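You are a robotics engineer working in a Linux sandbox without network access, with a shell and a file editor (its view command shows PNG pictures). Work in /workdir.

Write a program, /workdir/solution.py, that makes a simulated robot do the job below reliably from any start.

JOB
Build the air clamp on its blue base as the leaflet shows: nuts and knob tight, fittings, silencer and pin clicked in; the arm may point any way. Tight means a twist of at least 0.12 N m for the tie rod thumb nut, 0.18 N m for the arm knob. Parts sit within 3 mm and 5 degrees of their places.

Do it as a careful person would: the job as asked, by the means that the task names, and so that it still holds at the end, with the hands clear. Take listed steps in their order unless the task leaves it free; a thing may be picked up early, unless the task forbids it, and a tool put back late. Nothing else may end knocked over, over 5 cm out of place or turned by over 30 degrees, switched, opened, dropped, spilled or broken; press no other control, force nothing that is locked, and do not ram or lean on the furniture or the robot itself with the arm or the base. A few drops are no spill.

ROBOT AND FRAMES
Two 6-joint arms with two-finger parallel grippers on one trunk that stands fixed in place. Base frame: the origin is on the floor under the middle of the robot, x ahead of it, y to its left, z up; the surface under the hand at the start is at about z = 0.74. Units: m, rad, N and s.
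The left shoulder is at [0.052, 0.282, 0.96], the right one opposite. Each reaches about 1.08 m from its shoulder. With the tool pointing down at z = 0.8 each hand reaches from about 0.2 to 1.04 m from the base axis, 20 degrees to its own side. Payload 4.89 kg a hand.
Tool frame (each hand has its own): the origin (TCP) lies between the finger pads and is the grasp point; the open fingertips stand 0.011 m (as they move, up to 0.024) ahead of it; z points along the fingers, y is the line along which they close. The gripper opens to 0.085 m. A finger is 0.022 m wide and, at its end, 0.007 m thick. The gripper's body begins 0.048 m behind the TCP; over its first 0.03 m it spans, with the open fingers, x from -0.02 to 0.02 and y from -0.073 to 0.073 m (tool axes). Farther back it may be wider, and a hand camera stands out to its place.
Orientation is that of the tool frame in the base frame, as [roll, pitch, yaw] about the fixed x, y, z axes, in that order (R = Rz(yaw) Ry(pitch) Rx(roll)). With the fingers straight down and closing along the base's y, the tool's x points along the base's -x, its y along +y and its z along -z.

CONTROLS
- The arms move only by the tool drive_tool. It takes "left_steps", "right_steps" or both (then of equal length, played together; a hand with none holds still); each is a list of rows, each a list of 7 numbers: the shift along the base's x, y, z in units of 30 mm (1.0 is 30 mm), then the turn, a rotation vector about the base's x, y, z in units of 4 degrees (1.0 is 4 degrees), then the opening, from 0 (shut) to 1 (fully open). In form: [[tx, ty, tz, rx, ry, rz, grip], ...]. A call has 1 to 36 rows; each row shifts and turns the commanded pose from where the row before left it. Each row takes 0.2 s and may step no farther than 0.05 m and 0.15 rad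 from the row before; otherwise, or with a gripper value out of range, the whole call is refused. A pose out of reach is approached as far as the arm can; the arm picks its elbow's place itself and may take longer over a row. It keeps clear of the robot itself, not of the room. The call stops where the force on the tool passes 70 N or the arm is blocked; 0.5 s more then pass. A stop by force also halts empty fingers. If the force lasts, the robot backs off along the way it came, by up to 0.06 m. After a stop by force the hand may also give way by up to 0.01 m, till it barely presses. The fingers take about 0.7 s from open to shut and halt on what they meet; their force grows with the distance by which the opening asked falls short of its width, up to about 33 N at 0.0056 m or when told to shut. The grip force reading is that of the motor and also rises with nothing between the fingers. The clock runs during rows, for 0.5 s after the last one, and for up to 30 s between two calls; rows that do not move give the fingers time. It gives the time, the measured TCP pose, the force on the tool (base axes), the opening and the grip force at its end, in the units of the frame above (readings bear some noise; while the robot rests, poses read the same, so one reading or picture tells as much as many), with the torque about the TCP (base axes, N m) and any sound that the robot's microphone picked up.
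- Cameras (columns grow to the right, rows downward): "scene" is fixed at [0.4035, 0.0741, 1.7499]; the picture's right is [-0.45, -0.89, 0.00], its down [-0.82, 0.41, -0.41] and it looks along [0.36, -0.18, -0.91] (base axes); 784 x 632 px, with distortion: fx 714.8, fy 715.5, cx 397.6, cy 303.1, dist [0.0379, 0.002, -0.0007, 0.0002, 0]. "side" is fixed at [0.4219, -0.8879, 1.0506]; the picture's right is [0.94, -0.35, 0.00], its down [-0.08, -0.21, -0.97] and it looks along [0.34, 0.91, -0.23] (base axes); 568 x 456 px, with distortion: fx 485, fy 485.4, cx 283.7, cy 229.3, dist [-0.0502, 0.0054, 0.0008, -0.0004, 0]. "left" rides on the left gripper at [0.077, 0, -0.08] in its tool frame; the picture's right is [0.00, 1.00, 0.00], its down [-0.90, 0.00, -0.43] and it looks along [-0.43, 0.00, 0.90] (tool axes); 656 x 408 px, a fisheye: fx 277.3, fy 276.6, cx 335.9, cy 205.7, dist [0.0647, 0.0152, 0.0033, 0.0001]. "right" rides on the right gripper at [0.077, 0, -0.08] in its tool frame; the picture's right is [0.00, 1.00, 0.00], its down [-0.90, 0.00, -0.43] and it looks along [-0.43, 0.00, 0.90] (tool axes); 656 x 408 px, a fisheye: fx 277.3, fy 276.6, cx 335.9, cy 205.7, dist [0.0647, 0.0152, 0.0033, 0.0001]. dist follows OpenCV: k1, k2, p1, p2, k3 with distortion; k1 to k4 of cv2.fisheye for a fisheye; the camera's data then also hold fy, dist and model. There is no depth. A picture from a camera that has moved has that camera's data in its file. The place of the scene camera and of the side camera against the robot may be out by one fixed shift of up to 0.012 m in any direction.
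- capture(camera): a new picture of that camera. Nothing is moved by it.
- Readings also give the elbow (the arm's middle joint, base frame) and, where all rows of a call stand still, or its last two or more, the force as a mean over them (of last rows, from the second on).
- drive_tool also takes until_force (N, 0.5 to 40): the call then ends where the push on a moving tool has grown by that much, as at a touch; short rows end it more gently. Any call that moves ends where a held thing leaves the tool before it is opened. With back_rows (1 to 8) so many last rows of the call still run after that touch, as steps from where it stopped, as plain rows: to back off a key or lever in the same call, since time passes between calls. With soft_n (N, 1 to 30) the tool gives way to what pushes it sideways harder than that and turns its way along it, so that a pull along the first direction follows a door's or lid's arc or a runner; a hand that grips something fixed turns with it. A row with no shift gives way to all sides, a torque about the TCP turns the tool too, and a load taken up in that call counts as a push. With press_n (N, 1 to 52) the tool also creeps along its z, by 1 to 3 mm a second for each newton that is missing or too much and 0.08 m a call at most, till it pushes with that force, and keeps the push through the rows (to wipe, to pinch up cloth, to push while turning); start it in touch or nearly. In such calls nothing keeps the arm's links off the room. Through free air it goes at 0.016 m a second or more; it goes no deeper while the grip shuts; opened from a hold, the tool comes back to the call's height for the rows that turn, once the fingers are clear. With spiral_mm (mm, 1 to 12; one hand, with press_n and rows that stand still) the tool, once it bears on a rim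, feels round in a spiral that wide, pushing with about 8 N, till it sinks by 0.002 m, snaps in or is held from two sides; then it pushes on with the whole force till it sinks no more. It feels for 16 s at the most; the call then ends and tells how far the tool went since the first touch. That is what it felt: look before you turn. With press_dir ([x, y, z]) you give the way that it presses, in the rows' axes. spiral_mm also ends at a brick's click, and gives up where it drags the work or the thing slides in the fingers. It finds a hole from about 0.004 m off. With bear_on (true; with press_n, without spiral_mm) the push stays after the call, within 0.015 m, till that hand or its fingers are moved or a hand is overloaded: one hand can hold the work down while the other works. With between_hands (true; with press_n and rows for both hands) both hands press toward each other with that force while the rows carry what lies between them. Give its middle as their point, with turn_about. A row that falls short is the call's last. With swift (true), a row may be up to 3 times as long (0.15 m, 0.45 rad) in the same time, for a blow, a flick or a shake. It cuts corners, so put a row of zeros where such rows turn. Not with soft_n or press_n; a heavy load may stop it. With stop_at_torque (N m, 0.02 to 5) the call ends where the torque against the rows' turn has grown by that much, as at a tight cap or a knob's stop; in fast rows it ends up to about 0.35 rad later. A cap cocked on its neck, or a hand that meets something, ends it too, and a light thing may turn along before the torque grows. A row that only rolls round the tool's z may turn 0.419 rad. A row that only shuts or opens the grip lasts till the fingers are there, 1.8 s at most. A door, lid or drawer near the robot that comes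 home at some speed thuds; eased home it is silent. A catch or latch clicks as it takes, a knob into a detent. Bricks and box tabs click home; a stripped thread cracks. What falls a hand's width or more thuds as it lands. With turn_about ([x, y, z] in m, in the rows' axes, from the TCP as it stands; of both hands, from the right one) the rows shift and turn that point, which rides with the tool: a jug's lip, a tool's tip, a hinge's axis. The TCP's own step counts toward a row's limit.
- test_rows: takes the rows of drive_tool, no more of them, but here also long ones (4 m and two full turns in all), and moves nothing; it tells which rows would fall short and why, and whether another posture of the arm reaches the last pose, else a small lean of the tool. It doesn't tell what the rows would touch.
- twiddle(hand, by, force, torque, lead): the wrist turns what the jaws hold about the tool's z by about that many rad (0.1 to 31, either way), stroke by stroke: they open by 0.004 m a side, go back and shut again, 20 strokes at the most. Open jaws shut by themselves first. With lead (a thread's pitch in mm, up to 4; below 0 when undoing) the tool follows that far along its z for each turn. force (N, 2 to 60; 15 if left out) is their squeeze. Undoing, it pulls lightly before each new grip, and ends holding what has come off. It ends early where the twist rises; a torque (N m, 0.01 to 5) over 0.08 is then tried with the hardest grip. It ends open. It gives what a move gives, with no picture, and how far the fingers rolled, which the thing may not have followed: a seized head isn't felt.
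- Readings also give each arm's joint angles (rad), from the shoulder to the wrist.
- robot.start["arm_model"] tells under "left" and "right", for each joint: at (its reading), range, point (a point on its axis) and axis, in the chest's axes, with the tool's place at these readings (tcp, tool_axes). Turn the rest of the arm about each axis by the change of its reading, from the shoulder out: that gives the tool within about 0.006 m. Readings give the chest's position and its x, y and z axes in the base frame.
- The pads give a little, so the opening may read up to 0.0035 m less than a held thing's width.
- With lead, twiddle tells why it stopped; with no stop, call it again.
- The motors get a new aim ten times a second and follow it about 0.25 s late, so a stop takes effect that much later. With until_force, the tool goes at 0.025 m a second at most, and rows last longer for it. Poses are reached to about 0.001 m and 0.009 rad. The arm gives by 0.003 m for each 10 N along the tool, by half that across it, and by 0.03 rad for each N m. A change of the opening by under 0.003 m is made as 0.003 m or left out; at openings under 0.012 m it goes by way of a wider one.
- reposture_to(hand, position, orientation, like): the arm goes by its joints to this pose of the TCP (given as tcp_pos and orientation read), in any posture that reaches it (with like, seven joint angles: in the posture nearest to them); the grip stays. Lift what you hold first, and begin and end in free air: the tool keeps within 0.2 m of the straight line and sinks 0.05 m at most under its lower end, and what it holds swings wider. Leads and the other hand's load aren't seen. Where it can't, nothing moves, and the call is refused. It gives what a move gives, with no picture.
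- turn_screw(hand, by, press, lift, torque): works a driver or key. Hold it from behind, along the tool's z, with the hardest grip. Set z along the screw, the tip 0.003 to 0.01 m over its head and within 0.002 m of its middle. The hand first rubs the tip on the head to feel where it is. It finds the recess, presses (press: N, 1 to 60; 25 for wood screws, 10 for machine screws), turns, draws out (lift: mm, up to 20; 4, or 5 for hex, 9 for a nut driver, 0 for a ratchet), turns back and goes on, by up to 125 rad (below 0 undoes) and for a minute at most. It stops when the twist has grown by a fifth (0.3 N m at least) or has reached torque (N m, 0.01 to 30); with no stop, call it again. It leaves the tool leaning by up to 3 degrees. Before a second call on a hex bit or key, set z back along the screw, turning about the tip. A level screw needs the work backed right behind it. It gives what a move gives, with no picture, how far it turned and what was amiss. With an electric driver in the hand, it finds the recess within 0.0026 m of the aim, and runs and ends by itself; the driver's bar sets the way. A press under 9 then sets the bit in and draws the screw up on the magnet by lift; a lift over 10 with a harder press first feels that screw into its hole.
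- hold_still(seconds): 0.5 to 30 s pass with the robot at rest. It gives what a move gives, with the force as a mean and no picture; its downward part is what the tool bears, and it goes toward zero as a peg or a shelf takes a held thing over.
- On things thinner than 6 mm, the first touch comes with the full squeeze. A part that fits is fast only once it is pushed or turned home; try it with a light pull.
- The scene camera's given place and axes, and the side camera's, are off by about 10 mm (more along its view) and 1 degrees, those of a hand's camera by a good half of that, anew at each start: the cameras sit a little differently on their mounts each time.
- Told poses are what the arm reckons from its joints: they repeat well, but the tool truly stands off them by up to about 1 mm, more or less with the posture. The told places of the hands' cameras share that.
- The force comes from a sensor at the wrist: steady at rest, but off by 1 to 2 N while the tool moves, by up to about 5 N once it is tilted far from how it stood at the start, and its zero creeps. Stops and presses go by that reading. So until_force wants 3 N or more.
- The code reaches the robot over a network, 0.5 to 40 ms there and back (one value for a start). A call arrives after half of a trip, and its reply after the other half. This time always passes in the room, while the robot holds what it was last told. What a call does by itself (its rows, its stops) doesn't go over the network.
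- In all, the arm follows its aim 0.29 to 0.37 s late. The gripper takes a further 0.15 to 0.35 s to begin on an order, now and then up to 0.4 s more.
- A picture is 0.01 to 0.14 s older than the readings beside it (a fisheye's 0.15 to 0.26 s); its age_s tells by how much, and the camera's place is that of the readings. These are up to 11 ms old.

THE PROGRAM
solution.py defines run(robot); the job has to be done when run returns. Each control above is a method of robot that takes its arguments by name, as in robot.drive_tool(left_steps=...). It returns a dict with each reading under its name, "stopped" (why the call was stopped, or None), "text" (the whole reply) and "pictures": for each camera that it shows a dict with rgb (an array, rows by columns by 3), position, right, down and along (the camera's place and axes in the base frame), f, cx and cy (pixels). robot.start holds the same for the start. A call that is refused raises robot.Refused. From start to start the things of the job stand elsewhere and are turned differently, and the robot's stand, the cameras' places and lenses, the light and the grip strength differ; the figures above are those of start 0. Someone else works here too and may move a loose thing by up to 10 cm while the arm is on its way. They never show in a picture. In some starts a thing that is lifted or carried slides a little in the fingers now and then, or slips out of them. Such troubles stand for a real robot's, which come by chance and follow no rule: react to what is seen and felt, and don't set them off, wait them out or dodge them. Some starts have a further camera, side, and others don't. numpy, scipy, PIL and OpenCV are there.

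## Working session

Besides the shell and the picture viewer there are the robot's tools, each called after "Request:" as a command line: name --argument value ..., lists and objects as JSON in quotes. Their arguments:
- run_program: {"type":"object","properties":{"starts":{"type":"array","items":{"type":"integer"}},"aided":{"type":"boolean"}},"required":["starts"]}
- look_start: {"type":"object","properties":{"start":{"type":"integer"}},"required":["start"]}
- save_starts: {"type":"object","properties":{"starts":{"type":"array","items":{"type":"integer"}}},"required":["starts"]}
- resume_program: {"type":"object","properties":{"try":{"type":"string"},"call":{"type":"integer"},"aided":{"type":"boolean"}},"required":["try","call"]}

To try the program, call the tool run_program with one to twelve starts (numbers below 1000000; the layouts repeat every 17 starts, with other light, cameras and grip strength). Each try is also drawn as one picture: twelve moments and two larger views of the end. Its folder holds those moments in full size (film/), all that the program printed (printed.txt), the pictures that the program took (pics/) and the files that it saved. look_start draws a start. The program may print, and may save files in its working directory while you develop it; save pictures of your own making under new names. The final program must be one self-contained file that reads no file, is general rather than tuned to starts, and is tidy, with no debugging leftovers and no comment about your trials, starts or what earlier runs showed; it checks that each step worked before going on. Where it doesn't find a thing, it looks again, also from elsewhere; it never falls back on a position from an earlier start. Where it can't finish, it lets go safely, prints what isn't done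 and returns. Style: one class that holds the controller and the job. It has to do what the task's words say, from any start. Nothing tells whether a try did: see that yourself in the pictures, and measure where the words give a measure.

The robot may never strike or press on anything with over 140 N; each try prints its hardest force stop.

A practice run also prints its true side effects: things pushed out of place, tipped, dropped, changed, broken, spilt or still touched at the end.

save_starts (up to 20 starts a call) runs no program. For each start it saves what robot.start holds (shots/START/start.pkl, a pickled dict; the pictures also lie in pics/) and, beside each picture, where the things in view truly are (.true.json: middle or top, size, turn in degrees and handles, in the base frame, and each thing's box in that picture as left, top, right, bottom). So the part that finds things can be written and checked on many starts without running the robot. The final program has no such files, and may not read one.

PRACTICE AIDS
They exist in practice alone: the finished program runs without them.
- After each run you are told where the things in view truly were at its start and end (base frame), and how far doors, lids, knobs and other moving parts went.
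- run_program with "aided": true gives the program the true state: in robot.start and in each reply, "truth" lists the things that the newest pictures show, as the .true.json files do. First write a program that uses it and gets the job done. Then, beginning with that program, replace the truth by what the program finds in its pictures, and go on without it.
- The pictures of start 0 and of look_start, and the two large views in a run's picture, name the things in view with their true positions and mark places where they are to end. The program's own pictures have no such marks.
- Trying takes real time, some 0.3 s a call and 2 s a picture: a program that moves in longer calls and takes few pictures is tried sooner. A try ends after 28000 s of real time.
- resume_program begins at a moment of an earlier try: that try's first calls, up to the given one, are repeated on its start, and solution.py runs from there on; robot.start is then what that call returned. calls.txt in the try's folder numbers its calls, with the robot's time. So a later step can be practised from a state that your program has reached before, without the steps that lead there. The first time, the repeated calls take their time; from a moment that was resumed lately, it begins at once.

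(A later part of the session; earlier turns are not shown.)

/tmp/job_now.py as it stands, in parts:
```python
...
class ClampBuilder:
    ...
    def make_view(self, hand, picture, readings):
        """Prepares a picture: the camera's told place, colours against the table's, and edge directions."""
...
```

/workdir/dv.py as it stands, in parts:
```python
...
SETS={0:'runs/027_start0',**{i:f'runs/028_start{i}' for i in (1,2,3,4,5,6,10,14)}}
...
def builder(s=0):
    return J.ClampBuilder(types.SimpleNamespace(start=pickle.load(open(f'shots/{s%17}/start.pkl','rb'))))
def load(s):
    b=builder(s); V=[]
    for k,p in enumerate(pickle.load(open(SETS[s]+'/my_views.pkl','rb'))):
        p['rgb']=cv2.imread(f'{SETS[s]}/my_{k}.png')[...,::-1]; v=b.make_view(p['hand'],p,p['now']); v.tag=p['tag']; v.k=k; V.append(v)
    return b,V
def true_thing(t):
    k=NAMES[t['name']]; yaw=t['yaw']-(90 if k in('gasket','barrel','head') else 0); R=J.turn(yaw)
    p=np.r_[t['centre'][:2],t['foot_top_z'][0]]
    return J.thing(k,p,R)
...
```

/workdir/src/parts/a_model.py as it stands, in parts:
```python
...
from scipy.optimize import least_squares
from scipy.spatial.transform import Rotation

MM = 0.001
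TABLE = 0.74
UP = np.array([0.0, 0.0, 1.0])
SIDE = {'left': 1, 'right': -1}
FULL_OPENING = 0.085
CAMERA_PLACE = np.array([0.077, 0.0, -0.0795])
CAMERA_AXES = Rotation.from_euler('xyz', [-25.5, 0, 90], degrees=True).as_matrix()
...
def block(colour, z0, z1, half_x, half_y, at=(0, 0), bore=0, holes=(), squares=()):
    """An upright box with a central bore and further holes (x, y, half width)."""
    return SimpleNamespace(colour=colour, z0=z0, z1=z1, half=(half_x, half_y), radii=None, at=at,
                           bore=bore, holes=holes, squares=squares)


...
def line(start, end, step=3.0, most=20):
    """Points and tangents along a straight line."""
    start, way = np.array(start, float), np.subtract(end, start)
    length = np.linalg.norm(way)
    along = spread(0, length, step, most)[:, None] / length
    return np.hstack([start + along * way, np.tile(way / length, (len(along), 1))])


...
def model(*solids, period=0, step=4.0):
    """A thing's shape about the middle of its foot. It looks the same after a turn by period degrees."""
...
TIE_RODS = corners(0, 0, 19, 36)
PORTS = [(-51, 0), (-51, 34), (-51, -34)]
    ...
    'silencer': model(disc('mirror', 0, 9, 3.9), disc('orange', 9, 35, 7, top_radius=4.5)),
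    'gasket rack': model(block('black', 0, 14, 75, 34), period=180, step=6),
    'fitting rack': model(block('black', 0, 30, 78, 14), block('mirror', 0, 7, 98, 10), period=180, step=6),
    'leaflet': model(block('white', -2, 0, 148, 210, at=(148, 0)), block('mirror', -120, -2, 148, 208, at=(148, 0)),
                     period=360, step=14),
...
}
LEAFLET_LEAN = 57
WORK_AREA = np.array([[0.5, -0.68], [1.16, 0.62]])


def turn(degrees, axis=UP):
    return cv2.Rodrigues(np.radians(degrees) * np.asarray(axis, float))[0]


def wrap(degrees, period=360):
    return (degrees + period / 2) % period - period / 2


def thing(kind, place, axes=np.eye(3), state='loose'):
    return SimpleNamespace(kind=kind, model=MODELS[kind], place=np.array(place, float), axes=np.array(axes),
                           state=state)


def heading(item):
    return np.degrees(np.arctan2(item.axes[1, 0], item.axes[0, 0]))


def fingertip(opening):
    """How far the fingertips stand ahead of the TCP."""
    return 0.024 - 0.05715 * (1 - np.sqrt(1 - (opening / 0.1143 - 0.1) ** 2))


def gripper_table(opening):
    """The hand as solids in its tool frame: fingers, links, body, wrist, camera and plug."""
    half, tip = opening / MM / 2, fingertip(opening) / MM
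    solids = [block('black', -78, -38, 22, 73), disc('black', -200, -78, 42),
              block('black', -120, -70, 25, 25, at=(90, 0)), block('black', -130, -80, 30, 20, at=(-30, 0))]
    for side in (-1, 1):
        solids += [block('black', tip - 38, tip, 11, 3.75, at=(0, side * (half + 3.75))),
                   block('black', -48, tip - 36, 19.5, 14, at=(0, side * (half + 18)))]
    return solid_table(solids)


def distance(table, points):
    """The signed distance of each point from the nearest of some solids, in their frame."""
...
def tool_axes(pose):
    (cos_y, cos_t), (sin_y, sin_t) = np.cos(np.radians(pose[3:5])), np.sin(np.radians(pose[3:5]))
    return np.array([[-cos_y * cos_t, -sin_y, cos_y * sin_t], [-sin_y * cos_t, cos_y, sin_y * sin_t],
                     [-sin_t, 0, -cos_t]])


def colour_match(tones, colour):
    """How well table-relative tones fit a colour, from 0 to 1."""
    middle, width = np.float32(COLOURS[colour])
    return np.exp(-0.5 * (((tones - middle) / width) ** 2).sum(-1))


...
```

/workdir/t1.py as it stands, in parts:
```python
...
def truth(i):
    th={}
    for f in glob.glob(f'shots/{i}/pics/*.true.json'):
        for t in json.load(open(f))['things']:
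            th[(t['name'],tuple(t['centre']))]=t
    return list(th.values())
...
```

```bash
cd /workdir; ls runs/012_start0 | head -30; for r in 008 009 010 012 013 014 015 016 017 018 019 020 021 022 023 024 025; do f=$(ls runs/${r}_start0/*.py 2>/dev/null | head -1); if [ -n "$f" ]; then echo "== $f"; sed -n '/^def run/,$p' $f | cut -c1-260 | head -24; fi; done | head -170
```

```text
calls.txt
film
film.png
my_barrel0.pkl
my_barrel0.png
my_barrel1.pkl
my_barrel1.png
my_gask0.pkl
my_gask0.png
my_gask1.pkl
my_gask1.png
my_ring0.pkl
my_ring0.png
my_ring1.pkl
my_ring1.png
my_rod0.pkl
my_rod0.png
my_rod1.pkl
my_rod1.png
pics
printed.txt
solution.py
== runs/008_start0/solution.py
def run(robot):
    d = Dev(robot); h = 'right'
    BR = [0.8643, -0.06]; BL = [0.8637, -0.0595]
    off = pick(d, h, [0.736, 0.0905, 0.74], 0, 0, 0.028, 0.001)
    put(d, h, off, 90, 0, BR, 0.772, 0.764, 'ring'); release(d, h, 'ring')
    d.move(h, [0.7, -0.4, 0.95], down())
    h = 'left'
    off = pick(d, h, [0.8245, 0.2468, 0.754], -91.7, 22, 0.054, -0.007)
    put(d, h, off, -90, 22, BL, 0.851, 0.764, 'gask'); release(d, h, 'gask')
    off = pick(d, h, [0.9573, 0.075, 0.74], 1.7, 22, 0.054, 0.022)
    put(d, h, off, -90, 22, BL, 0.851, 0.766, 'barrel', z=0.92); release(d, h, 'barrel')
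    off = pick(d, h, [0.7065, 0.2265, 0.74], -30, 22, 0.014, 0.07, op=0.02)
    put(d, h, off, -30, 22, BL, 0.852, 0.770, 'rod', z=0.97); release(d, h, 'rod', 0.96)
== runs/009_start0/solution.py
def run(robot):
    d = Dev(robot); h = 'left'; d.grip[h] = 0.048 / 0.085
    d.show(h)
    for i in range(6):
        d.move(h, d.pose(h)[0] + [0, 0, 0.008], step=0.004, still=1); d.show(h); tail(d)
    d.snap(h, 'x')
== runs/010_start0/solution.py
def run(robot):
    d = Dev(robot); h = 'left'; d.grip[h] = 0.048 / 0.085
    BR = [0.8643, -0.06]; BL = [0.8637, -0.0595]
    d.move(h, d.pose(h)[0] + [0, 0, 0.14], step=0.02); d.show(h)
    for i in range(2):
        off = pick(d, h, [0.9573, 0.075, 0.74], 1.7, 22, 0.054, 0.022, force=2, op=0.025)
        p = d.pose(h)[0]
        d.move(h, p + [0, 0, 0.14], step=0.02); d.show(h)
        if d.last['stopped']: continue
        d.last = robot.hold_still(seconds=5); d.show(h)
        if i == 0: d.move(h, p, step=0.02); d.show(h)
    put(d, h, off, -90, 22, BL, 0.851, 0.766, 'barrel', z=0.92, f=8); release(d, h, 'barrel')
    off = pick(d, h, [0.7065, 0.2265, 0.74], -30, 22, 0.014, 0.075, op=0.02)
    put(d, h, off, -30, 22, BL, 0.852, 0.770, 'rod', z=0.97, f=8); release(d, h, 'rod', 0.96)
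== runs/012_start0/solution.py
def run(robot):
    d = Dev(robot); h = 'right'
    off = pick(d, h, [0.736, 0.0905, 0.74], 0, 0, 0.028, 0.001)
    put(d, h, off, 90, 0, BR, 0.772, 0.764, 'ring'); release(d, h, 'ring')
    d.move(h, [0.7, -0.4, 0.95], down())
    h = 'left'
    off = pick(d, h, [0.8245, 0.2468, 0.754], -91.7, 22, 0.054, -0.007)
    put(d, h, off, -90, 22, BL, 0.851, 0.764, 'gask'); release(d, h, 'gask')
    c, yaw = [0.9573, 0.075, 0.74], 1.7
    for i in range(3):
        off = pick(d, h, c, yaw, 22, 0.054, 0.022, op=0.02)
        d.move(h, d.pose(h)[0] + [0, 0, 0.125], step=0.03); d.show(h, 'lifted')
        if not d.last['stopped']: break
        d.move(h, [0.7, 0.3, 0.95], grip=1); t = where(d, 'cylinder barrel', c)
        if t['tilt'] > 5: return
        c, yaw = t['centre'][:2] + [0.74], (t['yaw'] + 90) % 180 - 90
    put(d, h, off, -90, 22, BL, 0.851, 0.766, 'barrel', z=0.90, f=8); where(d, 'cylinder barrel', BL); release(d, h, 'barrel')
    off = pick(d, h, [0.7065, 0.2265, 0.74], -30, 22, 0.014, 0.075, op=0.02)
    put(d, h, off, -30, 22, BL, 0.852, 0.770, 'rod', z=0.97, f=8); release(d, h, 'rod', 0.96)
    where(d, 'piston rod', BL)
== runs/013_start0/solution.py
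def run(robot):
    d = resume(robot); h = 'left'
    off = pick(d, h, [0.706, 0.3503, 0.74], -30, 22, 0.036, 0.001)
    put(d, h, off, -30, 22, BL, 0.895, 0.825, 'pring', z=0.95, f=4); where(d, 'piston ring', BL); release(d, h, 'pring', 0.96); where(d, 'piston ring', BL)
    off = pick(d, h, [0.63, 0.153, 0.74], -30, 22, 0.028, 0.001, z=0.96)
    put(d, h, off, -30, 22, BL, 0.895, 0.825, 'bring', z=0.95, f=4); where(d, 'buffer ring', BL); release(d, h, 'bring', 0.96); where(d, 'buffer ring', BL)
    off = pick(d, h, [0.903, 0.245, 0.754], -90, 22, 0.054, -0.004, z=0.96)
    put(d, h, off, -90, 22, BL, 0.895, 0.823, 'gask', z=0.95); where(d, 'cylinder gasket', BL); release(d, h, 'gask', 0.96); where(d, 'cylinder gasket', BL)
    off = pick(d, h, [0.853, 0.108, 0.74], -98, 22, 0.054, 0.003, z=0.96)
    put(d, h, off, -90, 22, BL, 0.895, 0.820, 'head', z=0.95, f=6); where(d, 'cylinder head', BL); release(d, h, 'head', 0.96); where(d, 'cylinder head', BL)
== runs/014_start0/solution.py
def run(robot):
    d = resume(robot); d.move('left', [0.6, 0.40, 1.0], down()); h = 'right'
    off = pick(d, h, [0.6637, -0.2401, 0.74], 20, 10, 0.028, 0.0155, z=0.96)
    put(d, h, off, 20, 10, BR, 0.895, 0.818, 'bush', z=0.95, f=6); tail(d); where(d, 'rod bush', BL); release(d, h, 'bush', 0.96); where(d, 'rod bush', BL)
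    off = pick(d, h, [0.987, -0.031, 0.74], 20, 25, 0.024, 0.001, z=0.96)
    put(d, h, off, 20, 25, BR, 0.895, 0.840, 'wiper', z=0.95, f=6); tail(d); where(d, 'rod wiper', BL); release(d, h, 'wiper', 0.96); where(d, 'rod wiper', BL)
    off = pick(d, h, [0.63, -0.3, 0.74], 0, 0, 0.016, 0.010, z=0.96)
    put(d, h, off, 0, 0, [BR[0] - 0.019, BR[1] - 0.036], 0.852, 0.836, 'nut', z=0.95, f=4); tail(d); where(d, 'tie rod thumb nut', BL)
== runs/015_start0/solution.py
def run(robot):
    d = resume(robot); d.move('left', [0.6, 0.40, 1.0], down()); h = 'right'
    off = pick(d, h, [0.6637, -0.2401, 0.74], 20, 10, 0.028, 0.0155, z=0.96)
    put(d, h, off, 20, 10, BR, 0.895, 0.818, 'bush', z=0.95, f=6); tail(d); where(d, 'rod bush', BL); release(d, h, 'bush', 0.96); where(d, 'rod bush', BL)
    off = pick(d, h, [0.987, -0.031, 0.74], 170, -28, 0.024, 0.001, z=0.96)
    put(d, h, off, 170, -28, BR, 0.895, 0.840, 'wiper', z=0.95, f=6); tail(d); where(d, 'rod wiper', BL); release(d, h, 'wiper', 0.96); where(d, 'rod wiper', BL)
    d.move(h, [0.7, -0.2, 0.96], down(90))
    off = pick(d, h, [0.63, -0.3, 0.74], 0, 0, 0.016, 0.010, z=0.96)
    put(d, h, off, 0, 0, [BR[0] - 0.019, BR[1] - 0.036], 0.852, 0.836, 'nut', z=0.95, f=4); tail(d); where(d, 'tie rod thumb nut', BL)
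== runs/016_start0/solution.py
def run(robot):
    d = resume(robot); h = 'right'
    for i in range(3):
        d.last = robot.twiddle(hand=h, by=15, force=15, torque=0.16, lead=1.0); d.show(h, 'tw'); tail(d); where(d, 'tie rod thumb nut', BL, h)
        print([k for k in d.last if not k.startswith(('left', 'right', 'chest'))], d.last['right_joint angles'] if 'right_joint angles' in d.last else '')
== runs/017_start0/solution.py
def run(robot):
    d = resume(robot); h = 'right'
    d.move(h, d.pose(h)[0] + [0, 0, 0.08])
    off = pick(d, h, [0.987, -0.031, 0.74], 62, 33, 0.024, 0.001, z=0.97)
    put(d, h, off, 62, 33, BR, 0.895, 0.846, 'wiper', z=0.97, f=6); tail(d); where(d, 'rod wiper', BL, h); release(d, h, 'wiper', 0.96); where(d, 'rod wiper', BL, h)
    off = pick(d, h, [0.797, -0.212, 0.74], 1, 0, 0.022, 0.002, z=0.96)
    off = off + down(1).inv().apply([0.030, 0.0005, 0]) * [1, 0, 0]
    put(d, h, off, 121, 0, [0.8635, -0.0603], 0.895, 0.864, 'arm', z=0.95, f=4); tail(d); where(d, 'clamp arm', BL, h); where(d, 'piston rod', BL, h)
== runs/018_start0/solution.py
def run(robot):
    d = resume(robot); h = 'right'
    release(d, h, 'arm', 0.97)
    off = pick(d, h, [0.804, -0.464, 0.74], 21, 0, 0.026, 0.006, z=0.97)
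    put(d, h, off, 0, 0, [0.8637, -0.0603], 0.895, 0.880, 'knob', z=0.97, f=4); tail(d); where(d, 'arm knob', BL, h)
    for i in range(5):
        d.last = robot.twiddle(hand=h, by=12, force=15, torque=0.24, lead=1.25); d.show(h, 'tw'); tail(d); where(d, 'arm knob', BL, h); where(d, 'clamp arm', BL, h)
        if d.last['stopped']: break
== runs/019_start0/solution.py
def run(robot):
    d = resume(robot); h = 'right'; A = np.array([0.8637, -0.0603])
    swing(d, h, A, -201); d.show(h); where(d, 'clamp arm', BL, h); where(d, 'piston rod', BL, h)
    release(d, h, 'arm', 0.97)
    off = pick(d, h, [0.804, -0.464, 0.74], 21, 0, 0.026, 0.006, z=0.97)
    u = np.array([np.cos(np.radians(100)), np.sin(np.radians(100))]); R = down(-80, 60)
    p = np.r_[A + u * 0.055, 0.872] - R.apply([0, 0, 0.023])
    d.move('left', p + np.r_[u * 0.03, 0.06], R, grip=0.05 / 0.085); d.move('left', p, R, step=0.01); d.move('left', grip=0.025 / 0.085, still=2); d.show('left'); d.snap('left', 'fork')
    put(d, h, off, 0, 0, A, 0.895, 0.880, 'knob', z=0.97, f=4); tail(d); where(d, 'arm knob', BL, h)
    for i in range(5):
        d.last = robot.twiddle(hand=h, by=20, force=15, torque=0.28, lead=1.25); d.show(h, 'tw'); d.show('left'); tail(d); where(d, 'arm knob', BL, h); where(d, 'clamp arm', BL, 'left')
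        if d.last['stopped']: break
== runs/020_start0/solution.py
def run(robot):
    d = resume(robot); h = 'right'
    d.move(h, d.pose(h)[0] + [0, 0, 0.06]); d.move('left', grip=0.5, still=2); d.move('left', d.pose('left')[0] + [0, 0.03, 0.08]); d.move('left', [0.6, 0.4, 1.0], down())
    seen = set()
    for k, (c, R) in enumerate([([0.68, -0.35, 0.87], down(0, 10)), ([0.63, -0.35, 0.82], down(0, 30)), ([0.89, -0.19, 0.87], down(50, 30))]):
        go(d, h, np.array(c) - R.apply([0.077, 0, -0.08]), R, grip=1, z=0.95) if k != 1 else d.move(h, [0.685, -0.35, 0.82], R)
        r = d.snap(h, f'v{k}')
        for t in r['truth']:
            if t['name'] not in seen or 'fit' in t['name']: print(t) if t['name'] in ('air fitting', 'pressure pin') or 'silen' in t['name'] else 0
            seen.add(t['name'])
        if k == 1: break
    print(seen)
== runs/021_start0/solution.py
def run(robot):
    d = resume(robot); h = 'right'
    for y, dy, name, w in ((-0.39, 0, 'sil', 0.013), (-0.31, 0.034, 'f1', 0.015), (-0.35, -0.034, 'f2', 0.015)):
        off = pick(d, h, [0.724, y, 0.761], 0, 20, w, 0.012, z=0.86)
        d.move(h, d.pose(h)[0] + [0, 0, 0.02], step=0.002, until_force=15); d.show(h, 'pulled'); tail(d)
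        put(d, h, off, 0, 20, [BR[0] - 0.051, BR[1] + dy], 0.767, 0.755, name, z=0.86, f=4); push(d, h, off, name); d.snap(h, name + 'in')
        d.move(h, d.pose(h)[0] + [0, 0, 0.012], step=0.001, until_force=d.last[h + '_ft_force'][2] + 4); d.show(h, 'tug'); tail(d)
        release(d, h, name, 0.86)
== runs/022_start0/solution.py
def run(robot):
    d = resume(robot); h = 'right'; d.grip[h] = 0
    for f in (8, 14, 20, 28):
        press(d, h, f)
    tug(d, h); release(d, h, 'sil', 0.86)
    off = pick(d, h, [0.724, -0.31, 0.761], 0, 20, 0.015, 0.012, z=0.86); d.move(h, d.pose(h)[0] + [0, 0, 0.02], step=0.01, grip=0)
    put(d, h, off, 0, 20, [BR[0] - 0.051 + 0.0015, BR[1] + 0.034 + 0.001], 0.767, 0.755, 'f1', z=0.86, f=4)
    press(d, h, 28, 4, spiral_mm=3); tug(d, h); where(d, 'air fitting', BR, h); release(d, h, 'f1', 0.86)
    print(d.last.keys())
== runs/023_start0/solution.py
def run(robot):
    d = resume(robot); h = 'right'
    print(d.last["right joints allow a turn about the tool's z of"], d.last['right_joint angles'])
    off = pick(d, h, [0.968, -0.084, 0.74], 62, 25, 0.016, 0.027, z=0.97); d.grip[h] = 0
    put(d, h, off, 62, 25, [0.8527, 0.001], 0.883, 0.85, 'pin', z=0.97, f=4); where(d, 'pressure pin', BR, h)
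    for f in (8, 14, 20, 26):
        press(d, h, f)
        if 'snap' in d.last['text']: print({k: v for k, v in d.last.items() if k.startswith('he')}); break
    where(d, 'pressure pin', BR, h); release(d, h, 'pin', 0.97); where(d, 'pressure pin', BR, h)
== runs/024_start0/solution.py
def run(robot):
    d = resume(robot); h = 'right'
    off = pick(d, h, [0.968, -0.084, 0.74], 62, 25, 0.016, 0.027, z=0.97); d.grip[h] = 0
```

```bash
cd /workdir; python3 - <<'E'
p='src/parts/a_model.py'; s=open(p).read()
s=s.replace("model(block('black', 0, 14, 75, 34), period=180, step=6)","model(block('black', 0, 4, 78, 34), *[block('black', 4, 13.5, 78, 4, at=(0, y)) for y in (-30, 30)],\n                         period=180, step=6)")
s=s.replace("block('mirror', -120, -2, 148, 208,","block('mirror', -120, -2, 148, 220,")
s=s.replace("""block('black', -120, -70, 25, 25, at=(90, 0)), block('black', -130, -80, 30, 20, at=(-30, 0))]""","""block('black', -120, -70, 25, 25, at=(90, 0)), block('black', -130, -80, 63, 20, at=(3, 0))]""")
s=s.replace('''    """The hand as solids in its tool frame: fingers, links, body, wrist, camera and plug."""''','''    """The hand as solids in its tool frame: body, wrist, camera, its bracket, links and, last, the fingers."""''')
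s=s.replace("""    for side in (-1, 1):
        solids += [block('black', tip - 38, tip, 11, 3.75, at=(0, side * (half + 3.75))),
                   block('black', -48, tip - 36, 19.5, 14, at=(0, side * (half + 18)))]
""","""    solids += [block('black', -48, tip - 36, 19.5, 14, at=(0, side * (half + 18))) for side in (-1, 1)]
    solids += [block('black', tip - 38, tip, 11, 3.75, at=(0, side * (half + 3.75))) for side in (-1, 1)]
""")
s=s.replace('''def colour_match(''','''def posture(hand, pose):
    """The arm at a pose: its stretch from the shoulder, its bearing, its last joint's angle, and its links."""
    side, (_, closing, fingers) = SIDE[hand], tool_axes(pose).T
    shoulder, wrist = np.array([0.06, 0.42 * side, 0.96]), pose[:3] - 0.242 * fingers
    x, y = (wrist - shoulder)[:2]
    bearing = np.arctan2(y, x) + side * np.arcsin(0.1333 / max(np.hypot(x, y), 0.14))
    ahead, across = np.array([[np.cos(bearing), np.sin(bearing), 0], [-np.sin(bearing), np.cos(bearing), 0]])
    link = ahead * -fingers[2] + UP * (fingers @ ahead)
    link /= np.linalg.norm(link)
    knuckle = wrist - 0.0997 * link
    forearm = knuckle + side * 0.1333 * across
    stretch = np.linalg.norm(forearm - shoulder)
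    out, part = (forearm - shoulder) / stretch, (0.425 ** 2 - 0.392 ** 2 + stretch ** 2) / (2 * stretch)
    elbow = shoulder + part * out + np.sqrt(max(0.425 ** 2 - part ** 2, 0)) * (UP * (out @ ahead) - ahead * out[2])
    turned = pose[3] - np.degrees(bearing)
    roll = np.degrees(np.arctan2(-link @ closing, -link @ tool_axes(pose)[:, 0]))
    return SimpleNamespace(stretch=stretch, ahead=ahead, bearing=np.degrees(bearing), roll=turned + wrap(roll - turned),
                           joints=np.array([elbow, forearm, knuckle, wrist]))


def within_reach(hand, pose):
    arm = posture(hand, pose)
    return 0.3 < arm.stretch <= MOST_STRETCH + MM and abs(arm.roll) < MOST_ROLL


def drawn_in(hand, pose):
    """The pose, drawn toward the shoulder as far as the arm's length demands."""
    pose = np.array(pose, float)
    for _ in range(8):
        arm = posture(hand, pose)
        if arm.stretch <= MOST_STRETCH + MM:
            break
        pose[:3] -= arm.ahead * (arm.stretch - MOST_STRETCH)
    return pose


def unwound(hand, pose):
    """The pose with the one of its equal yaws that the last joint reaches."""
    pose = np.array(pose, float)
    pose[3] -= 360 * round(posture(hand, pose).roll / 360)
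    return pose


def raised(pose, rise):
    return pose + np.array([0, 0, rise, 0, 0])


def colour_match(''')
s=s.replace("CAMERA_PLACE =","MOST_STRETCH = 0.807\nMOST_ROLL = 168\nCAMERA_PLACE =",1)
open(p,'w').write(s)
E
cat > u8.py <<'E'
from dv import *
for s in (1,6):
  for p in pickle.load(open(SETS[s]+'/my_views.pkl','rb'))[::3]:
    h=p['hand']; n=p['now']; M=J.Rotation.from_euler('xyz',n[h+'_orientation']).as_matrix(); q=n[h+'_joint angles']
    pose=np.r_[n[h+'_tcp_pos'],np.degrees(np.arctan2(-M[0,1],M[1,1])),np.degrees(np.arctan2(-M[2,0],-M[2,2]))]
    a=J.posture(h,J.unwound(h,pose)); print(h,J.unwound(h,pose).round(2),round(a.stretch,3),round(a.roll,1),round(np.degrees(q[6]),1),a.joints[0].round(3),n[h+'_elbow'])
E
python3 u8.py
```

```text
left [0.75 0.52 0.93 0.03 0.  ] 0.619 -19.3 -19.4 [0.268 0.493 1.324] [0.27, 0.4859, 1.324]
left [0.75 0.07 0.93 0.03 0.  ] 0.692 17.1 16.9 [0.329 0.338 1.278] [0.327, 0.3309, 1.2788]
left [   0.86    0.34    0.93 -150.09  -14.67] 0.675 -152.8 -152.8 [0.341 0.43  1.279] [0.34, 0.4231, 1.28]
left [   0.84    0.02    0.89 -111.6    -5.04] 0.787 -91.4 -91.5 [0.413 0.29  1.158] [0.4101, 0.2841, 1.159]
left [  0.86   0.04   0.9  -16.48   0.11] 0.799 0.2 0.2 [0.43  0.309 1.137] [0.428, 0.3021, 1.137]
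left [  0.79   0.1    0.9  133.5  -24.81] 0.613 145.6 145.5 [0.325 0.376 1.289] [0.324, 0.369, 1.289]
right [ 0.75 -0.22  0.93 -0.09 -0.06] 0.64 -5.6 5.6 [ 0.296 -0.397  1.313] [0.2949, -0.3898, 1.3129]
right [  0.86  -0.19   0.93 149.8  -15.18] 0.709 141.4 -141.5 [ 0.363 -0.37   1.254] [0.3609, -0.3629, 1.2539]
right [  0.77   0.06   0.89 171.54 -25.1 ] 0.687 145.1 -145.2 [ 0.339 -0.264  1.24 ] [0.3361, -0.2581, 1.2401]
right [ 0.81  0.03  0.9  21.55 25.1 ] 0.68 -0.7 0.6 [ 0.351 -0.301  1.245] [0.3491, -0.2951, 1.246]
right [  0.84   0.01   0.89 -73.35  -5.21] 0.8 -92.1 92.0 [ 0.428 -0.295  1.132] [0.4261, -0.289, 1.131]
left [ 0.75  0.52  0.93  0.09 -0.  ] 0.62 -19.3 -19.3 [0.267 0.493 1.324] [0.2689, 0.4861, 1.3241]
left [ 0.75  0.07  0.93 -0.32  0.11] 0.693 16.7 16.7 [0.33  0.337 1.278] [0.3279, 0.331, 1.2781]
left [   0.86    0.34    0.93 -149.79  -14.9 ] 0.674 -152.6 -152.7 [0.34  0.43  1.279] [0.34, 0.423, 1.2799]
left [   0.75   -0.14    0.89 -122.39   -5.33] 0.8 -90.8 -90.8 [0.391 0.216 1.132] [0.389, 0.2101, 1.1288]
left [  0.77  -0.11   0.9  -27.08   0.23] 0.8 1.3 1.2 [0.4   0.236 1.136] [0.3969, 0.2309, 1.1371]
left [  0.81  -0.09   0.9  122.74 -25.1 ] 0.716 147.5 147.4 [0.374 0.292 1.216] [0.371, 0.2861, 1.2169]
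right [ 0.75 -0.22  0.93 -0.03 -0.  ] 0.64 -5.6 5.5 [ 0.296 -0.397  1.312] [0.2949, -0.3898, 1.313]
right [  0.86  -0.19   0.93 149.97 -15.07] 0.709 141.7 -141.7 [ 0.362 -0.37   1.255] [0.3611, -0.3639, 1.2549]
right [  0.77  -0.13   0.9  159.61 -25.1 ] 0.604 145.4 -145.4 [ 0.312 -0.343  1.293] [0.3098, -0.3369, 1.293]
right [ 0.81 -0.16  0.9   9.41 24.98] 0.596 0.1 -0.1 [ 0.316 -0.378  1.296] [0.3149, -0.371, 1.296]
right [  0.85  -0.19   0.89 -85.28  -5.21] 0.729 -90.7 90.7 [ 0.386 -0.389  1.231] [0.3851, -0.382, 1.2309]
```

```bash
cd /workdir; python3 - <<'E'
p='src/parts/a_model.py'; s=open(p).read()
s=s.replace('''LEAFLET_LEAN = 57
''','''LEAFLET_LEAN = 57
RACK_TOP = TABLE + 14 * MM
RACK_HOLES = TABLE + 21 * MM
''')
s=s.replace('''

def turn(''','''

def grip(width, low, top, yaw=0, aside=0):
    """Where the fingers take a part: its width there, the heights of the fingertips and of the face's top,
    the hand's yaw against the part, and the offset of the fingers' middle along their closing line."""
    return SimpleNamespace(width=width * MM, low=low * MM, top=top * MM, yaw=yaw, aside=aside * MM)


GRIPS = {
    'buffer ring': [grip(27.8, 1.2, 8)], 'piston ring': [grip(35.8, 1.2, 8)], 'wiper': [grip(23.8, 1.2, 7.5)],
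    'gasket': [grip(54, -5, 3, 90)], 'barrel': [grip(54, 24, 50, 90)], 'head': [grip(54, 2, 18, 90)],
    'piston rod': [grip(14, 68, 94)], 'bush': [grip(28, 17.2, 24)], 'nut': [grip(15.7, 11, 22)],
    'knob': [grip(26.6, 6.5, 18)], 'arm': [grip(21.8, 2, 14), grip(21.8, 2, 14, 180)],
    'pin': [grip(16, 27, 41)], 'fitting': [grip(15, 12, 25)], 'silencer': [grip(13, 12, 25)],
}
SQUARE_GRIP = grip(8.8, 96, 106.5)
SPARE_OPENING = 0.013
TILTS = (0, 3, 5, 7, 10, 14, 18, 22, 26, 30, 34, 38, 42, 46, -5, -10, -16, -22, -28, -34, -40, -46)


def step(kind, seat, top, gate, at=(0, 0), fall=0, finish=None):
    """One part's way in, as heights of its foot over the table (mm): where it rests, where it first meets
    what guides it and where the guide is tightest; and how far it may slide down by itself."""
    return SimpleNamespace(kind=kind, at=MM * np.r_[at, seat], top=(top - seat) * MM, gate=(gate - seat) * MM,
                           fall=fall * MM, finish=finish)


STEPS = [
    step('buffer ring', 26, 32, 32, fall=2), step('gasket', 26, 111, 111, fall=50),
    step('barrel', 29, 111, 111, fall=20), step('piston rod', 34, 111, 79, fall=5),
    step('piston ring', 48, 154, 128, fall=48), step('buffer ring', 56, 154, 128, fall=40),
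    step('gasket', 79, 154, 111, fall=20), step('head', 82, 154, 111, fall=10),
    step('bush', 84, 154, 128, fall=10), step('wiper', 108, 154, 128, fall=8),
    *[step('nut', 106, 111, 111, at=at, finish='screw') for at in TIE_RODS],
    step('arm', 128, 154, 141, fall=3), step('knob', 149, 154, 154, finish='screw'),
    step('silencer', 18, 26, 26, at=PORTS[0], finish='click'),
    *[step('fitting', 18, 26, 26, at=at, finish='click') for at in PORTS[1:]],
    step('pin', 118, 142, 142, finish='click'),
]


def turn(''',1)
s=s.replace('''def gripper_table(opening):''','''def gripper_table(opening, shorter=0):''').replace("block('black', tip - 38, tip, 11,","block('black', tip - 38, tip - shorter / MM, 11,")
s=s.replace('''def raised(''','''def grip_pose(hold, place, yaw, tilt):
    """The hand's pose for a grip on an upright part. The more it tilts, the nearer to the part's axis
    its lowest corner goes, so that the pads still bear on a flat part."""
    pose = np.r_[place, yaw, tilt]
    axes, lean, sign = tool_axes(pose), np.radians(abs(tilt)), 1 if tilt >= 0 else -1
    back = np.clip(0.17 * (hold.top - hold.low) / max(np.tan(lean), 1e-6), 2 * MM, 11 * MM * np.cos(lean))
    corner = place + hold.low * UP - sign * back * turn(yaw)[:, 0] + hold.aside * axes[:, 1]
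    corner[2] = max(corner[2], TABLE + 0.7 * MM)
    pose[:3] = corner - sign * 11 * MM * axes[:, 0] - fingertip(hold.width) * axes[:, 2]
    return pose


def between(start, end, step, angle, eased=False):
    """Poses from after start up to end, no more than a step and an angle apart."""
    way = end - start
    count = max(np.linalg.norm(way[:3]) / step, np.linalg.norm(way[3:]) / angle)
    shares = np.linspace(0, 1, int(np.ceil(count * (1.5 if eased else 1))) + 1)[1:]
    return list(start + np.outer(shares ** 2 * (3 - 2 * shares) if eased else shares, way))


def points_of(item):
    return item.model.cloud @ item.axes.T + item.place


def raised(''')
open(p,'w').write(s)
E
cat > src/parts/b_init.py <<'E'
class Unfinished(Exception):
    """The job cannot go on."""


class ClampBuilder:
    """The controller of both arms and the job."""

    def __init__(self, robot):
        self.robot = robot
        self.readings = robot.start
        self.asked = {hand: FULL_OPENING for hand in SIDE}
        self.errors = {hand: np.zeros((3, 3)) for hand in SIDE}
        self.grey = {hand: np.full(3, 128.0) for hand in SIDE}
        self.things = []
        self.base = None
        self.held = None
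        self.at_work = None

    def note(self, *words):
        pass

    # ---------------------------------------------------------------- moving

    def tool(self, hand):
        """The tool's measured place and axes."""
        return (self.readings[hand + '_tcp_pos'] + self.errors[hand][2],
                Rotation.from_euler('xyz', self.readings[hand + '_orientation']).as_matrix())

    def pose(self, hand):
        (place, axes), joints = self.tool(hand), self.readings[hand + '_joint angles']
        about = SIDE[hand] * np.degrees(joints[6] - joints[0])
        yaw = about + wrap(np.degrees(np.arctan2(-axes[0, 1], axes[1, 1])) - about)
        return np.r_[place, yaw, np.degrees(np.arctan2(-axes[2, 0], -axes[2, 2]))]

    def opening(self, hand):
        return self.readings[hand + '_opening']

    def drive(self, hand, poses, rest=0, **options):
        """Takes a hand through poses, a row each, then rests some rows. Tells whether it ran to the end."""
        (place, axes), rows = self.tool(hand), []
        for pose in poses:
            twist = Rotation.from_matrix(tool_axes(pose) @ axes.T).as_rotvec(degrees=True)
            rows.append([*(pose[:3] - place) / 0.03, *twist / 4])
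            place, axes = pose[:3], tool_axes(pose)
        rows = [[float(value) for value in (*row, self.asked[hand] / FULL_OPENING)] for row in rows + [[0] * 6] * rest]
        for first in range(0, len(rows), 36):
            self.readings = self.robot.drive_tool(**{hand + '_steps': rows[first:first + 36]}, **options)
            if self.readings['stopped']:
                return False
        return True

    def set_fingers(self, hand, opening):
        self.asked[hand] = min(opening, FULL_OPENING)
        self.drive(hand, [], rest=2)

    def settle(self, hand, goal, within=0.3 * MM):
        """Takes out what a move has left of level error."""
        for _ in range(4):
            error = self.pose(hand) - goal
            self.note('settle', error[:3] * 1000, error[3:])
            if np.linalg.norm(error[:2]) < within and abs(error[2]) < MM and abs(error[3:]).max() < 0.5:
                break
            self.drive(hand, between(self.pose(hand), goal, 0.01, 3), rest=1)

    def feel(self, hand, goal, force):
        """Moves slowly toward the goal, but stops at a touch. Tells whether it got there."""
        return self.drive(hand, between(self.pose(hand), goal, 4.5 * MM, 2), until_force=force)

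    def travel(self, hand, goal, opening=None):
        """Takes a hand through free air to the goal. Tells whether it got there."""
        self.take_turn(hand)
        return self.follow(hand, self.route(hand, goal, opening), opening)

    def follow(self, hand, stations, opening=None):
        pace, poses = 0.03 if self.held else 0.042, []
        for start, end in zip(stations, stations[1:]):
            poses += [drawn_in(hand, pose) for pose in between(start, end, pace, 7, eased=True)]
        self.asked[hand] = self.asked[hand] if opening is None else min(opening, FULL_OPENING)
        return self.drive(hand, poses, rest=2) and np.linalg.norm((self.pose(hand) - stations[-1])[:3]) < 4 * MM

    def take_turn(self, hand):
        """Only one arm is over the work at a time: the other one goes to its side first."""
        if self.at_work not in (hand, None):
            self.park(self.at_work)
        self.at_work = hand

    def park(self, hand):
        if not self.follow(hand, self.route(hand, np.array([0.5, 0.58 * SIDE[hand], 1.0, 0, 0]))):
            raise Unfinished(f'the {hand} hand did not get to its side')
        if self.at_work == hand:
            self.at_work = None

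    def look(self, hand):
        return self.make_view(hand, self.robot.capture(camera=hand)['pictures'][hand], self.readings)

E
cat > src/parts/e_plan.py <<'E'
    # ---------------------------------------------------------------- planning

    def obstacles(self, *without):
        """Points on all known things."""
        clouds = [points_of(item) for item in self.things if not any(item is other for other in without)]
        cloud = np.vstack(clouds + [np.zeros((0, 3))])
        return cloud[cloud[:, 2] > TABLE + MM]

    @staticmethod
    def clearance(hand, pose, opening, cloud, held=None):
        """The least gap (up to 0.02) that the arm, the hand and what it holds leave to the points and the table.

        The fingertips count as 4 mm shorter, as they are meant to work right over surfaces.
        """
        axes, solids, joints = tool_axes(pose), gripper_table(opening, 4 * MM), posture(hand, pose).joints
        local = (cloud - pose[:3]) @ axes
        near = local[(abs(local - (0.025, 0, -0.09)) < (0.11, 0.095, 0.135)).all(1)]
        lowest = pose[2] + solids[:, :3] @ axes[2] - solids[:, 3:6] @ abs(axes[2])
        gaps = [0.02, distance(solids, near).min(initial=1), lowest.min() - TABLE + MM]
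        balls = np.vstack([np.linspace(start, end, count) for start, end, count in zip(joints, joints[1:], (11, 5, 4))])
        high = cloud[cloud[:, 2] > balls[:, 2].min() - 0.07]
        gaps += [cdist(balls, high).min(initial=1) - 0.05, balls[:, 2].min() - TABLE - 0.05]
        if held:
            local = (local - held.offset) @ held.axes
            reach = held.item.model.radius + held.item.model.height + 0.02
            gaps.append(distance(held.item.model.table, local[(abs(local) < reach).all(1)]).min(initial=1))
            gaps.append((held.item.model.cloud @ held.axes.T + held.offset).dot(axes[2]).min() + pose[2] - TABLE)
        return min(gaps)

    def route(self, hand, goal, opening=None):
        """Stations to the goal: up, across and down, at the least height that keeps clear of all things."""
        start, cloud = self.pose(hand), self.obstacles(self.held and self.held.item)
        openings = {round(self.opening(hand), 3), round(opening or self.opening(hand), 3)}
        best = (-1, None)
        for back, height in itertools.product((0, 0.1), np.arange(min(start[2], goal[2]), 1.1, 0.025)):
            first, last = (raised(pose, max(height - pose[2], 0)) for pose in (start, goal))
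            detour = [(first + last) / 2 - (back, 0, 0, 0, 0)] if back else []
            stations, worst = [start, first, *detour, last, goal], 0
            for pose in (pose for leg in zip(stations, stations[1:]) for pose in between(*leg, 0.012, 6)):
                pose = drawn_in(hand, pose)
                from_ends = min(np.linalg.norm((pose - end)[:3]) for end in (start, goal))
                gap = min(self.clearance(hand, pose, width, cloud, self.held) for width in openings)
                upright = min(np.linalg.norm((pose - end) * (1, 1, 0, MM, MM)) for end in (start, goal)) < MM
                wanted = 1.5 * MM if upright else min(0.015, 2 * MM + 0.3 * from_ends)
                worst = min(worst, gap - wanted, 0 if within_reach(hand, pose) else -1)
                if worst <= best[0]:
                    break
            if worst > best[0]:
                best = (worst, stations)
            if worst == 0:
                break
        self.note('route', best[0])
        if best[0] < -4 * MM:
            raise Unfinished(f'the {hand} hand has no free way')
        return best[1]

    @staticmethod
    def grip_poses(hand, item, hold, tilt, rise):
        """The poses for a grip that the arm reaches, also when raised by rise; each with its cost, best first."""
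        options, period = [], item.model.period or 15
        for yaw in np.arange(0, 360, period) + (heading(item) + hold.yaw if item.model.period else 0):
            pose = unwound(hand, grip_pose(hold, item.place, yaw, tilt))
            if within_reach(hand, raised(pose, rise)) and within_reach(hand, pose):
                arm = posture(hand, raised(pose, rise))
                options.append((0.6 * (arm.roll / 120) ** 2 + 15 * max(arm.stretch - 0.78, 0), pose))
        return sorted(options, key=lambda option: option[0])

    def cheapest(self, hand, options, opening, cloud, rises, fall=0):
        """The option that is best once its clearance on the way down counts: (cost, pose, height left to fall)."""
        best = (np.inf, None, 0)
        for cost, pose in options:
            if cost >= best[0]:
                break
            for short in np.arange(0, fall + MM / 2, 2 * MM):
                if self.clearance(hand, raised(pose, short), opening, cloud) > (4 if short else 1.5) * MM:
                    gap = min(self.clearance(hand, raised(pose, rise), opening, cloud) for rise in rises if rise >= short)
                    cost += max(0, 5 - gap / MM) * 0.5 + short / 0.02
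                    if gap > 1.5 * MM and cost < best[0]:
                        best = (cost, pose, short)
                    break
        return best

    def plan(self, item, target=None, top=0.0, fall=0.0, hands=tuple(SIDE), tilts=TILTS):
        """The best hand, grip and tilt to take a part with, and to bring it to the target from top above it."""
        cloud, others = self.obstacles(), self.obstacles(item)
        options, best = [], None
        for hand, hold, tilt in itertools.product(hands, GRIPS[item.kind], tilts):
            takes = self.grip_poses(hand, item, hold, tilt, 0.015)
            puts = self.grip_poses(hand, target, hold, tilt, top + 4 * MM) if target and takes else [(0, None)]
            cost = abs(tilt) / (2 if item.kind in ('nut', 'knob') and top else 15) + 0.3 * (hand != self.at_work)
            if takes and puts:
                options.append((cost + takes[0][0] + puts[0][0], cost, hand, hold, takes, puts))
        for least, cost, hand, hold, takes, puts in sorted(options, key=lambda option: option[0]):
            if best and least >= best.cost:
                break
            take = self.cheapest(hand, takes, hold.width + SPARE_OPENING, cloud, (0, 0.012, 0.03))
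            put = (0, None, 0)
            if target and take[0] < np.inf:
                put = self.cheapest(hand, puts, hold.width + 0.008, others, np.arange(0, top + 0.012, 0.008), fall)
            cost += take[0] + put[0]
            if cost < (best.cost if best else np.inf):
                best = SimpleNamespace(cost=cost, hand=hand, hold=hold, take=take[1], put=put[1], short=put[2])
        return best

E
sed -i 's/^from scipy.spatial.transform import Rotation/from scipy.spatial.distance import cdist\nfrom scipy.spatial.transform import Rotation/' src/parts/a_model.py
cat > u9.py <<'E'
from dv import *
LEAF={0:(1.031,-.139,-1),1:(1.045,.089,-5.7),2:(1.045,-.066,-3.3),3:(1.076,.037,0),4:(1.056,-.057,1.7),5:(1.055,-.239,-3.6),6:(.985,-.045,-1),10:(1.032,-.098,0),14:(1.025,-.014,.6)}
def world(s):
    b=builder(s); T=[true_thing(t) for t in truth(s)]; G=[t for t in T if t.kind=='gasket']
    if s in LEAF:
        F=[J.thing(*t) for t in pickle.load(open(f'/tmp/found{s}.pkl','rb'))[1]]; base=F[0]; T+=[t for t in F if t.kind in('pin','fitting','silencer')]
        sil=[t for t in T if t.kind=='silencer'][0]; l=LEAF[s]
        X=[J.thing('fitting rack',[sil.place[0],sil.place[1]+.06,.74],J.turn(90),'fixed'),J.thing('leaflet',[l[0],l[1],.74],J.turn(l[2])@J.turn(-57,(0,1,0)),'fixed')]
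    else:
        base=J.thing('base',[.864,round((G[0].place[1]-0.305)/.01)*.01,.74]); X=[]
    base.state='fixed'; b.base=base
    b.things=[base,J.thing('gasket rack',np.r_[(G[0].place+G[1].place)[:2]/2,.74],state='fixed')]+X+T
    return b
if __name__=='__main__':
  for s in eval(sys.argv[1]):
    b=world(s); L=[]; t0=time.time(); side=1 if b.base.place[1]<0.02 else -1; u=J.turn(100*side)[:,0]
    for st in J.STEPS:
        C=[t for t in b.things if t.kind==st.kind and t.state=='loose']
        if not C: continue
        tg=J.thing(st.kind,b.base.place+st.at)
        if st.kind=='arm': tg.axes=J.turn(100*side); tg.place+=0.029*u
        if st.kind=='pin': tg.place+=0.061*u
        P=[(b.plan(c,tg,st.top,st.fall),c) for c in C]; ok=[p for p in P if p[0]]
        if ok:
            p,c=min(ok,key=lambda p:p[0].cost); L.append(f"{st.kind[:4]}:{p.hand[0]}{p.take[4]:.0f}/{p.take[3]:.0f}>{p.put[3]:.0f}"+(f"v{p.short*1000:.0f}" if p.short else '')+(f" c{p.cost:.0f}" if p.cost>4 else '')); b.at_work=p.hand
        else:
            c=C[0]; p=b.plan(c); L.append(f"{st.kind.upper()}@{c.place[:2].round(2)}h{J.heading(c):.0f}"+(f" RELAY {p.hand[0]}{p.take[4]:.0f}" if p else ' NONE'))
        c.place,c.axes,c.state=tg.place,tg.axes,'built'
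        if st.kind=='nut': c.place=c.place-[0,0,.006]
    print(s,b.base.place[1].round(2),' '.join(L),round(time.time()-t0),flush=True)
E
export OMP_NUM_THREADS=1; (python3 u9.py "(0,1,2,3,4,5,6,10)" > /tmp/o1 2>&1 &  python3 u9.py "(14,7,8,9,11,12,13,15,16)" > /tmp/o2 2>&1; wait); cat /tmp/o1 /tmp/o2
```

```text
0 -0.06 buff:r0/30>75 gask:l18/-90>-90v44 c5 barr:l18/2>-90v12 pist:r7/45>15 pist:l10/0>-30v46 buff:r3/30>15v38 gask:l26/-92>-90v20 head:l22/-98>-90v10 bush:r3/0>15 wipe:r30/60>15 c4 nut:r0/0>30 nut:r0/0>-30 nut:r3/0>30 nut:r0/15>-30 arm:r0/1>-80 knob:r0/-15>15 sile:r18/-15>0 fitt:r14/0>0 fitt:r14/0>15 pin:r-16/-150>-90 69
1 0.04 buff:l0/0>-75 gask:l0/90>-90v4 BARREL@[0.97 0.15]h-180 NONE pist:l5/0>-15 pist:l7/0>0v46 buff:l5/0>-15v38 gask:l26/90>-90v20 head:l22/53>-90v10 bush:r10/15>30 wipe:l5/-30>-15 nut:l0/-30>30 nut:l5/-30>-30 nut:r14/0>30 c8 nut:r7/0>15 c5 arm:l5/24>-100 knob:l0/-30>-15 sile:l18/-45>0 fitt:l14/-30>-15 fitt:l14/-30>0 pin:r5/-15>30 52
2 -0.11 buff:r0/30>75 gask:r22/83>90v46 c5 barr:l-28/141>90v14 c5 pist:r0/15>15 pist:r0/30>15v48 buff:r5/45>15v38 gask:l38/-94>-90 c4 head:r22/6>90v10 bush:r0/15>15 wipe:r0/0>15 nut:r0/-15>30 nut:r0/-15>-30 nut:r0/15>30 nut:r7/30>-15 arm:r0/-36>100 knob:r0/0>15 sile:r18/-15>0 fitt:r14/-15>0 fitt:r14/0>15 pin:r3/15>15 78
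3 0.04 buff:l0/0>-75 gask:l0/88>-90v4 barr:l5/11>-90 pist:l5/-30>-15 pist:l5/0>-15v48 buff:l7/0>-15v38 gask:l26/90>-90v20 head:l22/-85>-90v10 bush:l10/-30>-15 wipe:l5/-45>-15 nut:l0/-30>30 nut:l5/-15>-30 nut:r14/0>30 c8 nut:r26/15>15 c13 arm:r7/33>80 knob:l3/-45>-15 sile:l18/-45>0 fitt:l14/-30>-15 fitt:l14/-30>0 pin:l7/-15>-30 63
4 -0.06 buff:r0/30>75 gask:l18/-89>-90v44 c5 barr:r-46/-125>-90v18 c6 pist:r5/30>15 pist:r3/30>15v48 buff:r3/30>15v38 gask:l26/-90>-90v20 head:r-22/-63>-90v10 bush:r3/15>15 wipe:r3/-30>15 nut:r0/0>30 nut:r0/15>-30 nut:r3/-15>30 nut:r0/15>-30 ARM@[ 1.  -0.1]h-115 RELAY r30 knob:r7/15>15 sile:r18/-15>0 fitt:r14/0>0 fitt:r14/0>15 pin:r7/0>30 71
5 -0.16 buff:r0/45>75 gask:r14/90>90v40 BARREL@[1.04 0.12]h-171 NONE pist:r0/30>15 pist:l34/0>-45v32 c4 buff:r34/0>45v24 gask:l42/-90>-90 c5 head:r22/82>90v10 bush:r0/-30>15 wipe:r0/0>15 nut:r0/-15>30 nut:r0/0>-30 nut:r0/-15>30 nut:r18/30>15 c9 arm:r0/58>-80 knob:r0/15>15 sile:r18/-15>0 fitt:r14/-15>0 fitt:r14/-15>0 pin:r0/-15>15 49
6 -0.16 buff:r0/15>75 gask:r14/86>90v40 barr:r0/-63>90 pist:r0/0>15 pist:r34/45>45v32 c4 buff:l38/-45>-45v24 c4 gask:l42/-88>-90 c4 head:r-22/63>-90v10 bush:r0/0>15 wipe:r0/-15>15 nut:r0/-15>30 nut:r0/-15>-30 nut:r7/0>30 nut:r14/0>0 c7 arm:r0/84>-80 knob:r0/-15>15 sile:r18/-15>0 fitt:r14/-15>0 fitt:r14/-15>0 pin:r22/15>15 40
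10 -0.01 buff:l0/0>-90 gask:l5/-87>-90v10 barr:l10/21>-90v8 pist:l10/0>-30 pist:l10/-15>-30v46 buff:l5/0>-30v38 gask:l26/90>-90v20 head:l22/-11>-90v10 bush:r5/15>30 wipe:r5/30>30 nut:r0/0>30 nut:r3/0>-30 nut:r10/0>30 c5 nut:r18/15>15 c9 arm:l3/-32>-80 knob:r3/0>15 sile:r18/0>0 fitt:r14/0>0 fitt:r14/0>15 pin:r14/0>15 64
14 -0.06 buff:r0/15>75 gask:l18/-90>-90v44 c5 BARREL@[ 0.96 -0.07]h4 NONE pist:r5/30>15 pist:r7/45>0v46 buff:l14/-15>-30v38 gask:l26/-93>-90v20 head:l22/-92>-90v10 bush:r3/15>15 wipe:r3/30>15 nut:r0/0>30 nut:r0/0>-30 nut:r3/15>30 nut:r0/30>-30 arm:r0/-37>100 knob:r0/0>15 sile:r18/-15>0 fitt:r14/0>0 fitt:r14/0>15 pin:r7/-15>30 70
7 0.04 buff:l0/0>-75 gask:l0/86>-90v4 barr:l22/-81>-90v12 pist:l5/15>-15 pist:l5/-15>-15v48 buff:l5/0>-15v38 gask:l26/89>-90v20 head:l22/-103>-90v10 bush:l7/-45>-15 wipe:l5/-15>-15 nut:l0/-30>30 nut:l5/0>-30 nut:r14/0>30 c8 nut:r7/15>15 c5 arm:r7/-93>80 knob:r10/0>30 c5 49
8 0.04 buff:l0/0>-75 gask:l0/88>-90v4 barr:l5/26>-90 pist:l5/15>-15 pist:l5/15>-15v48 buff:l5/0>-15v38 gask:l26/90>-90v20 head:l22/15>-90v10 bush:r10/0>30 wipe:r10/15>30 nut:r0/0>30 nut:r7/0>60 c4 nut:r14/0>30 c7 nut:r10/30>0 c6 arm:r7/117>80 knob:r10/-15>30 c5 47
9 0.04 buff:l0/15>-75 gask:l0/91>-90v4 barr:l0/-82>-90 pist:l5/-15>-15 pist:l5/0>-15v48 buff:l5/0>-15v38 gask:l26/-84>-90v20 head:l22/-46>-90v10 bush:r10/0>30 wipe:r10/0>30 nut:r0/15>30 nut:l5/0>-30 nut:r26/15>60 c14 nut:r30/15>15 c15 arm:l5/-63>-100 knob:l0/-15>-15 46
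11 -0.06 BUFFER RING@[0.89 0.06]h-128 RELAY l3 gask:l18/-90>-90v44 c5 barr:r0/-1>90 pist:l18/-15>-30 pist:r3/30>15v48 buff:l10/0>-30v38 gask:l26/-91>-90v20 head:l34/-35>-90 bush:r5/15>15 wipe:r3/30>15 nut:r0/-15>30 nut:r0/0>-30 nut:r3/0>30 nut:r0/-15>-30 arm:r5/105>100 knob:r0/0>15 60
12 -0.11 buff:r0/15>75 gask:r26/88>90v48 c5 barr:r26/14>90v14 pist:r0/30>15 pist:l22/0>-30v44 c4 buff:r0/0>15v40 gask:l38/-90>-90 c4 head:r22/72>90v10 bush:r0/15>15 wipe:r0/-15>15 nut:r0/15>30 nut:r0/30>-30 nut:r0/0>30 nut:r-10/150>-60 c7 arm:r0/-23>100 knob:r0/0>15 36
13 0.04 buff:l0/15>-75 gask:l0/82>-90v4 barr:l0/-13>-90 pist:l10/-30>-15 pist:l5/0>-15v48 buff:l18/-30>-15v36 gask:l26/91>-90v20 head:l22/46>-90v10 bush:l7/-45>-15 wipe:r10/0>30 nut:r0/15>30 nut:l5/-15>-30 nut:r14/0>30 c8 nut:r7/60>15 c5 arm:l5/-10>-100 knob:r10/15>30 c6 46
15 0.04 buff:l0/0>-75 gask:l0/85>-90v4 barr:l0/-10>-90 pist:l10/-15>-15 pist:l5/0>-15v48 buff:l5/0>-15v38 gask:l26/92>-90v20 head:l22/-90>-90v10 bush:l5/-30>-15 wipe:r10/15>30 nut:r0/0>30 nut:r7/15>60 c4 nut:r14/15>30 c7 NUT@[ 0.95 -0.  ]h165 NONE arm:r7/75>80 knob:r22/15>15 c11 58
16 -0.1 buff:r0/30>75 gask:r26/91>90v48 c5 barr:r0/91>90 pist:r0/30>15 pist:r26/45>15v42 buff:r0/30>15v40 gask:l38/-90>-90 head:r22/60>90v10 bush:r30/-15>15 wipe:r0/0>15 nut:r0/0>30 nut:r0/0>-30 nut:r0/-15>30 nut:r0/-15>-30 arm:r0/-67>100 knob:r0/15>15 52
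```

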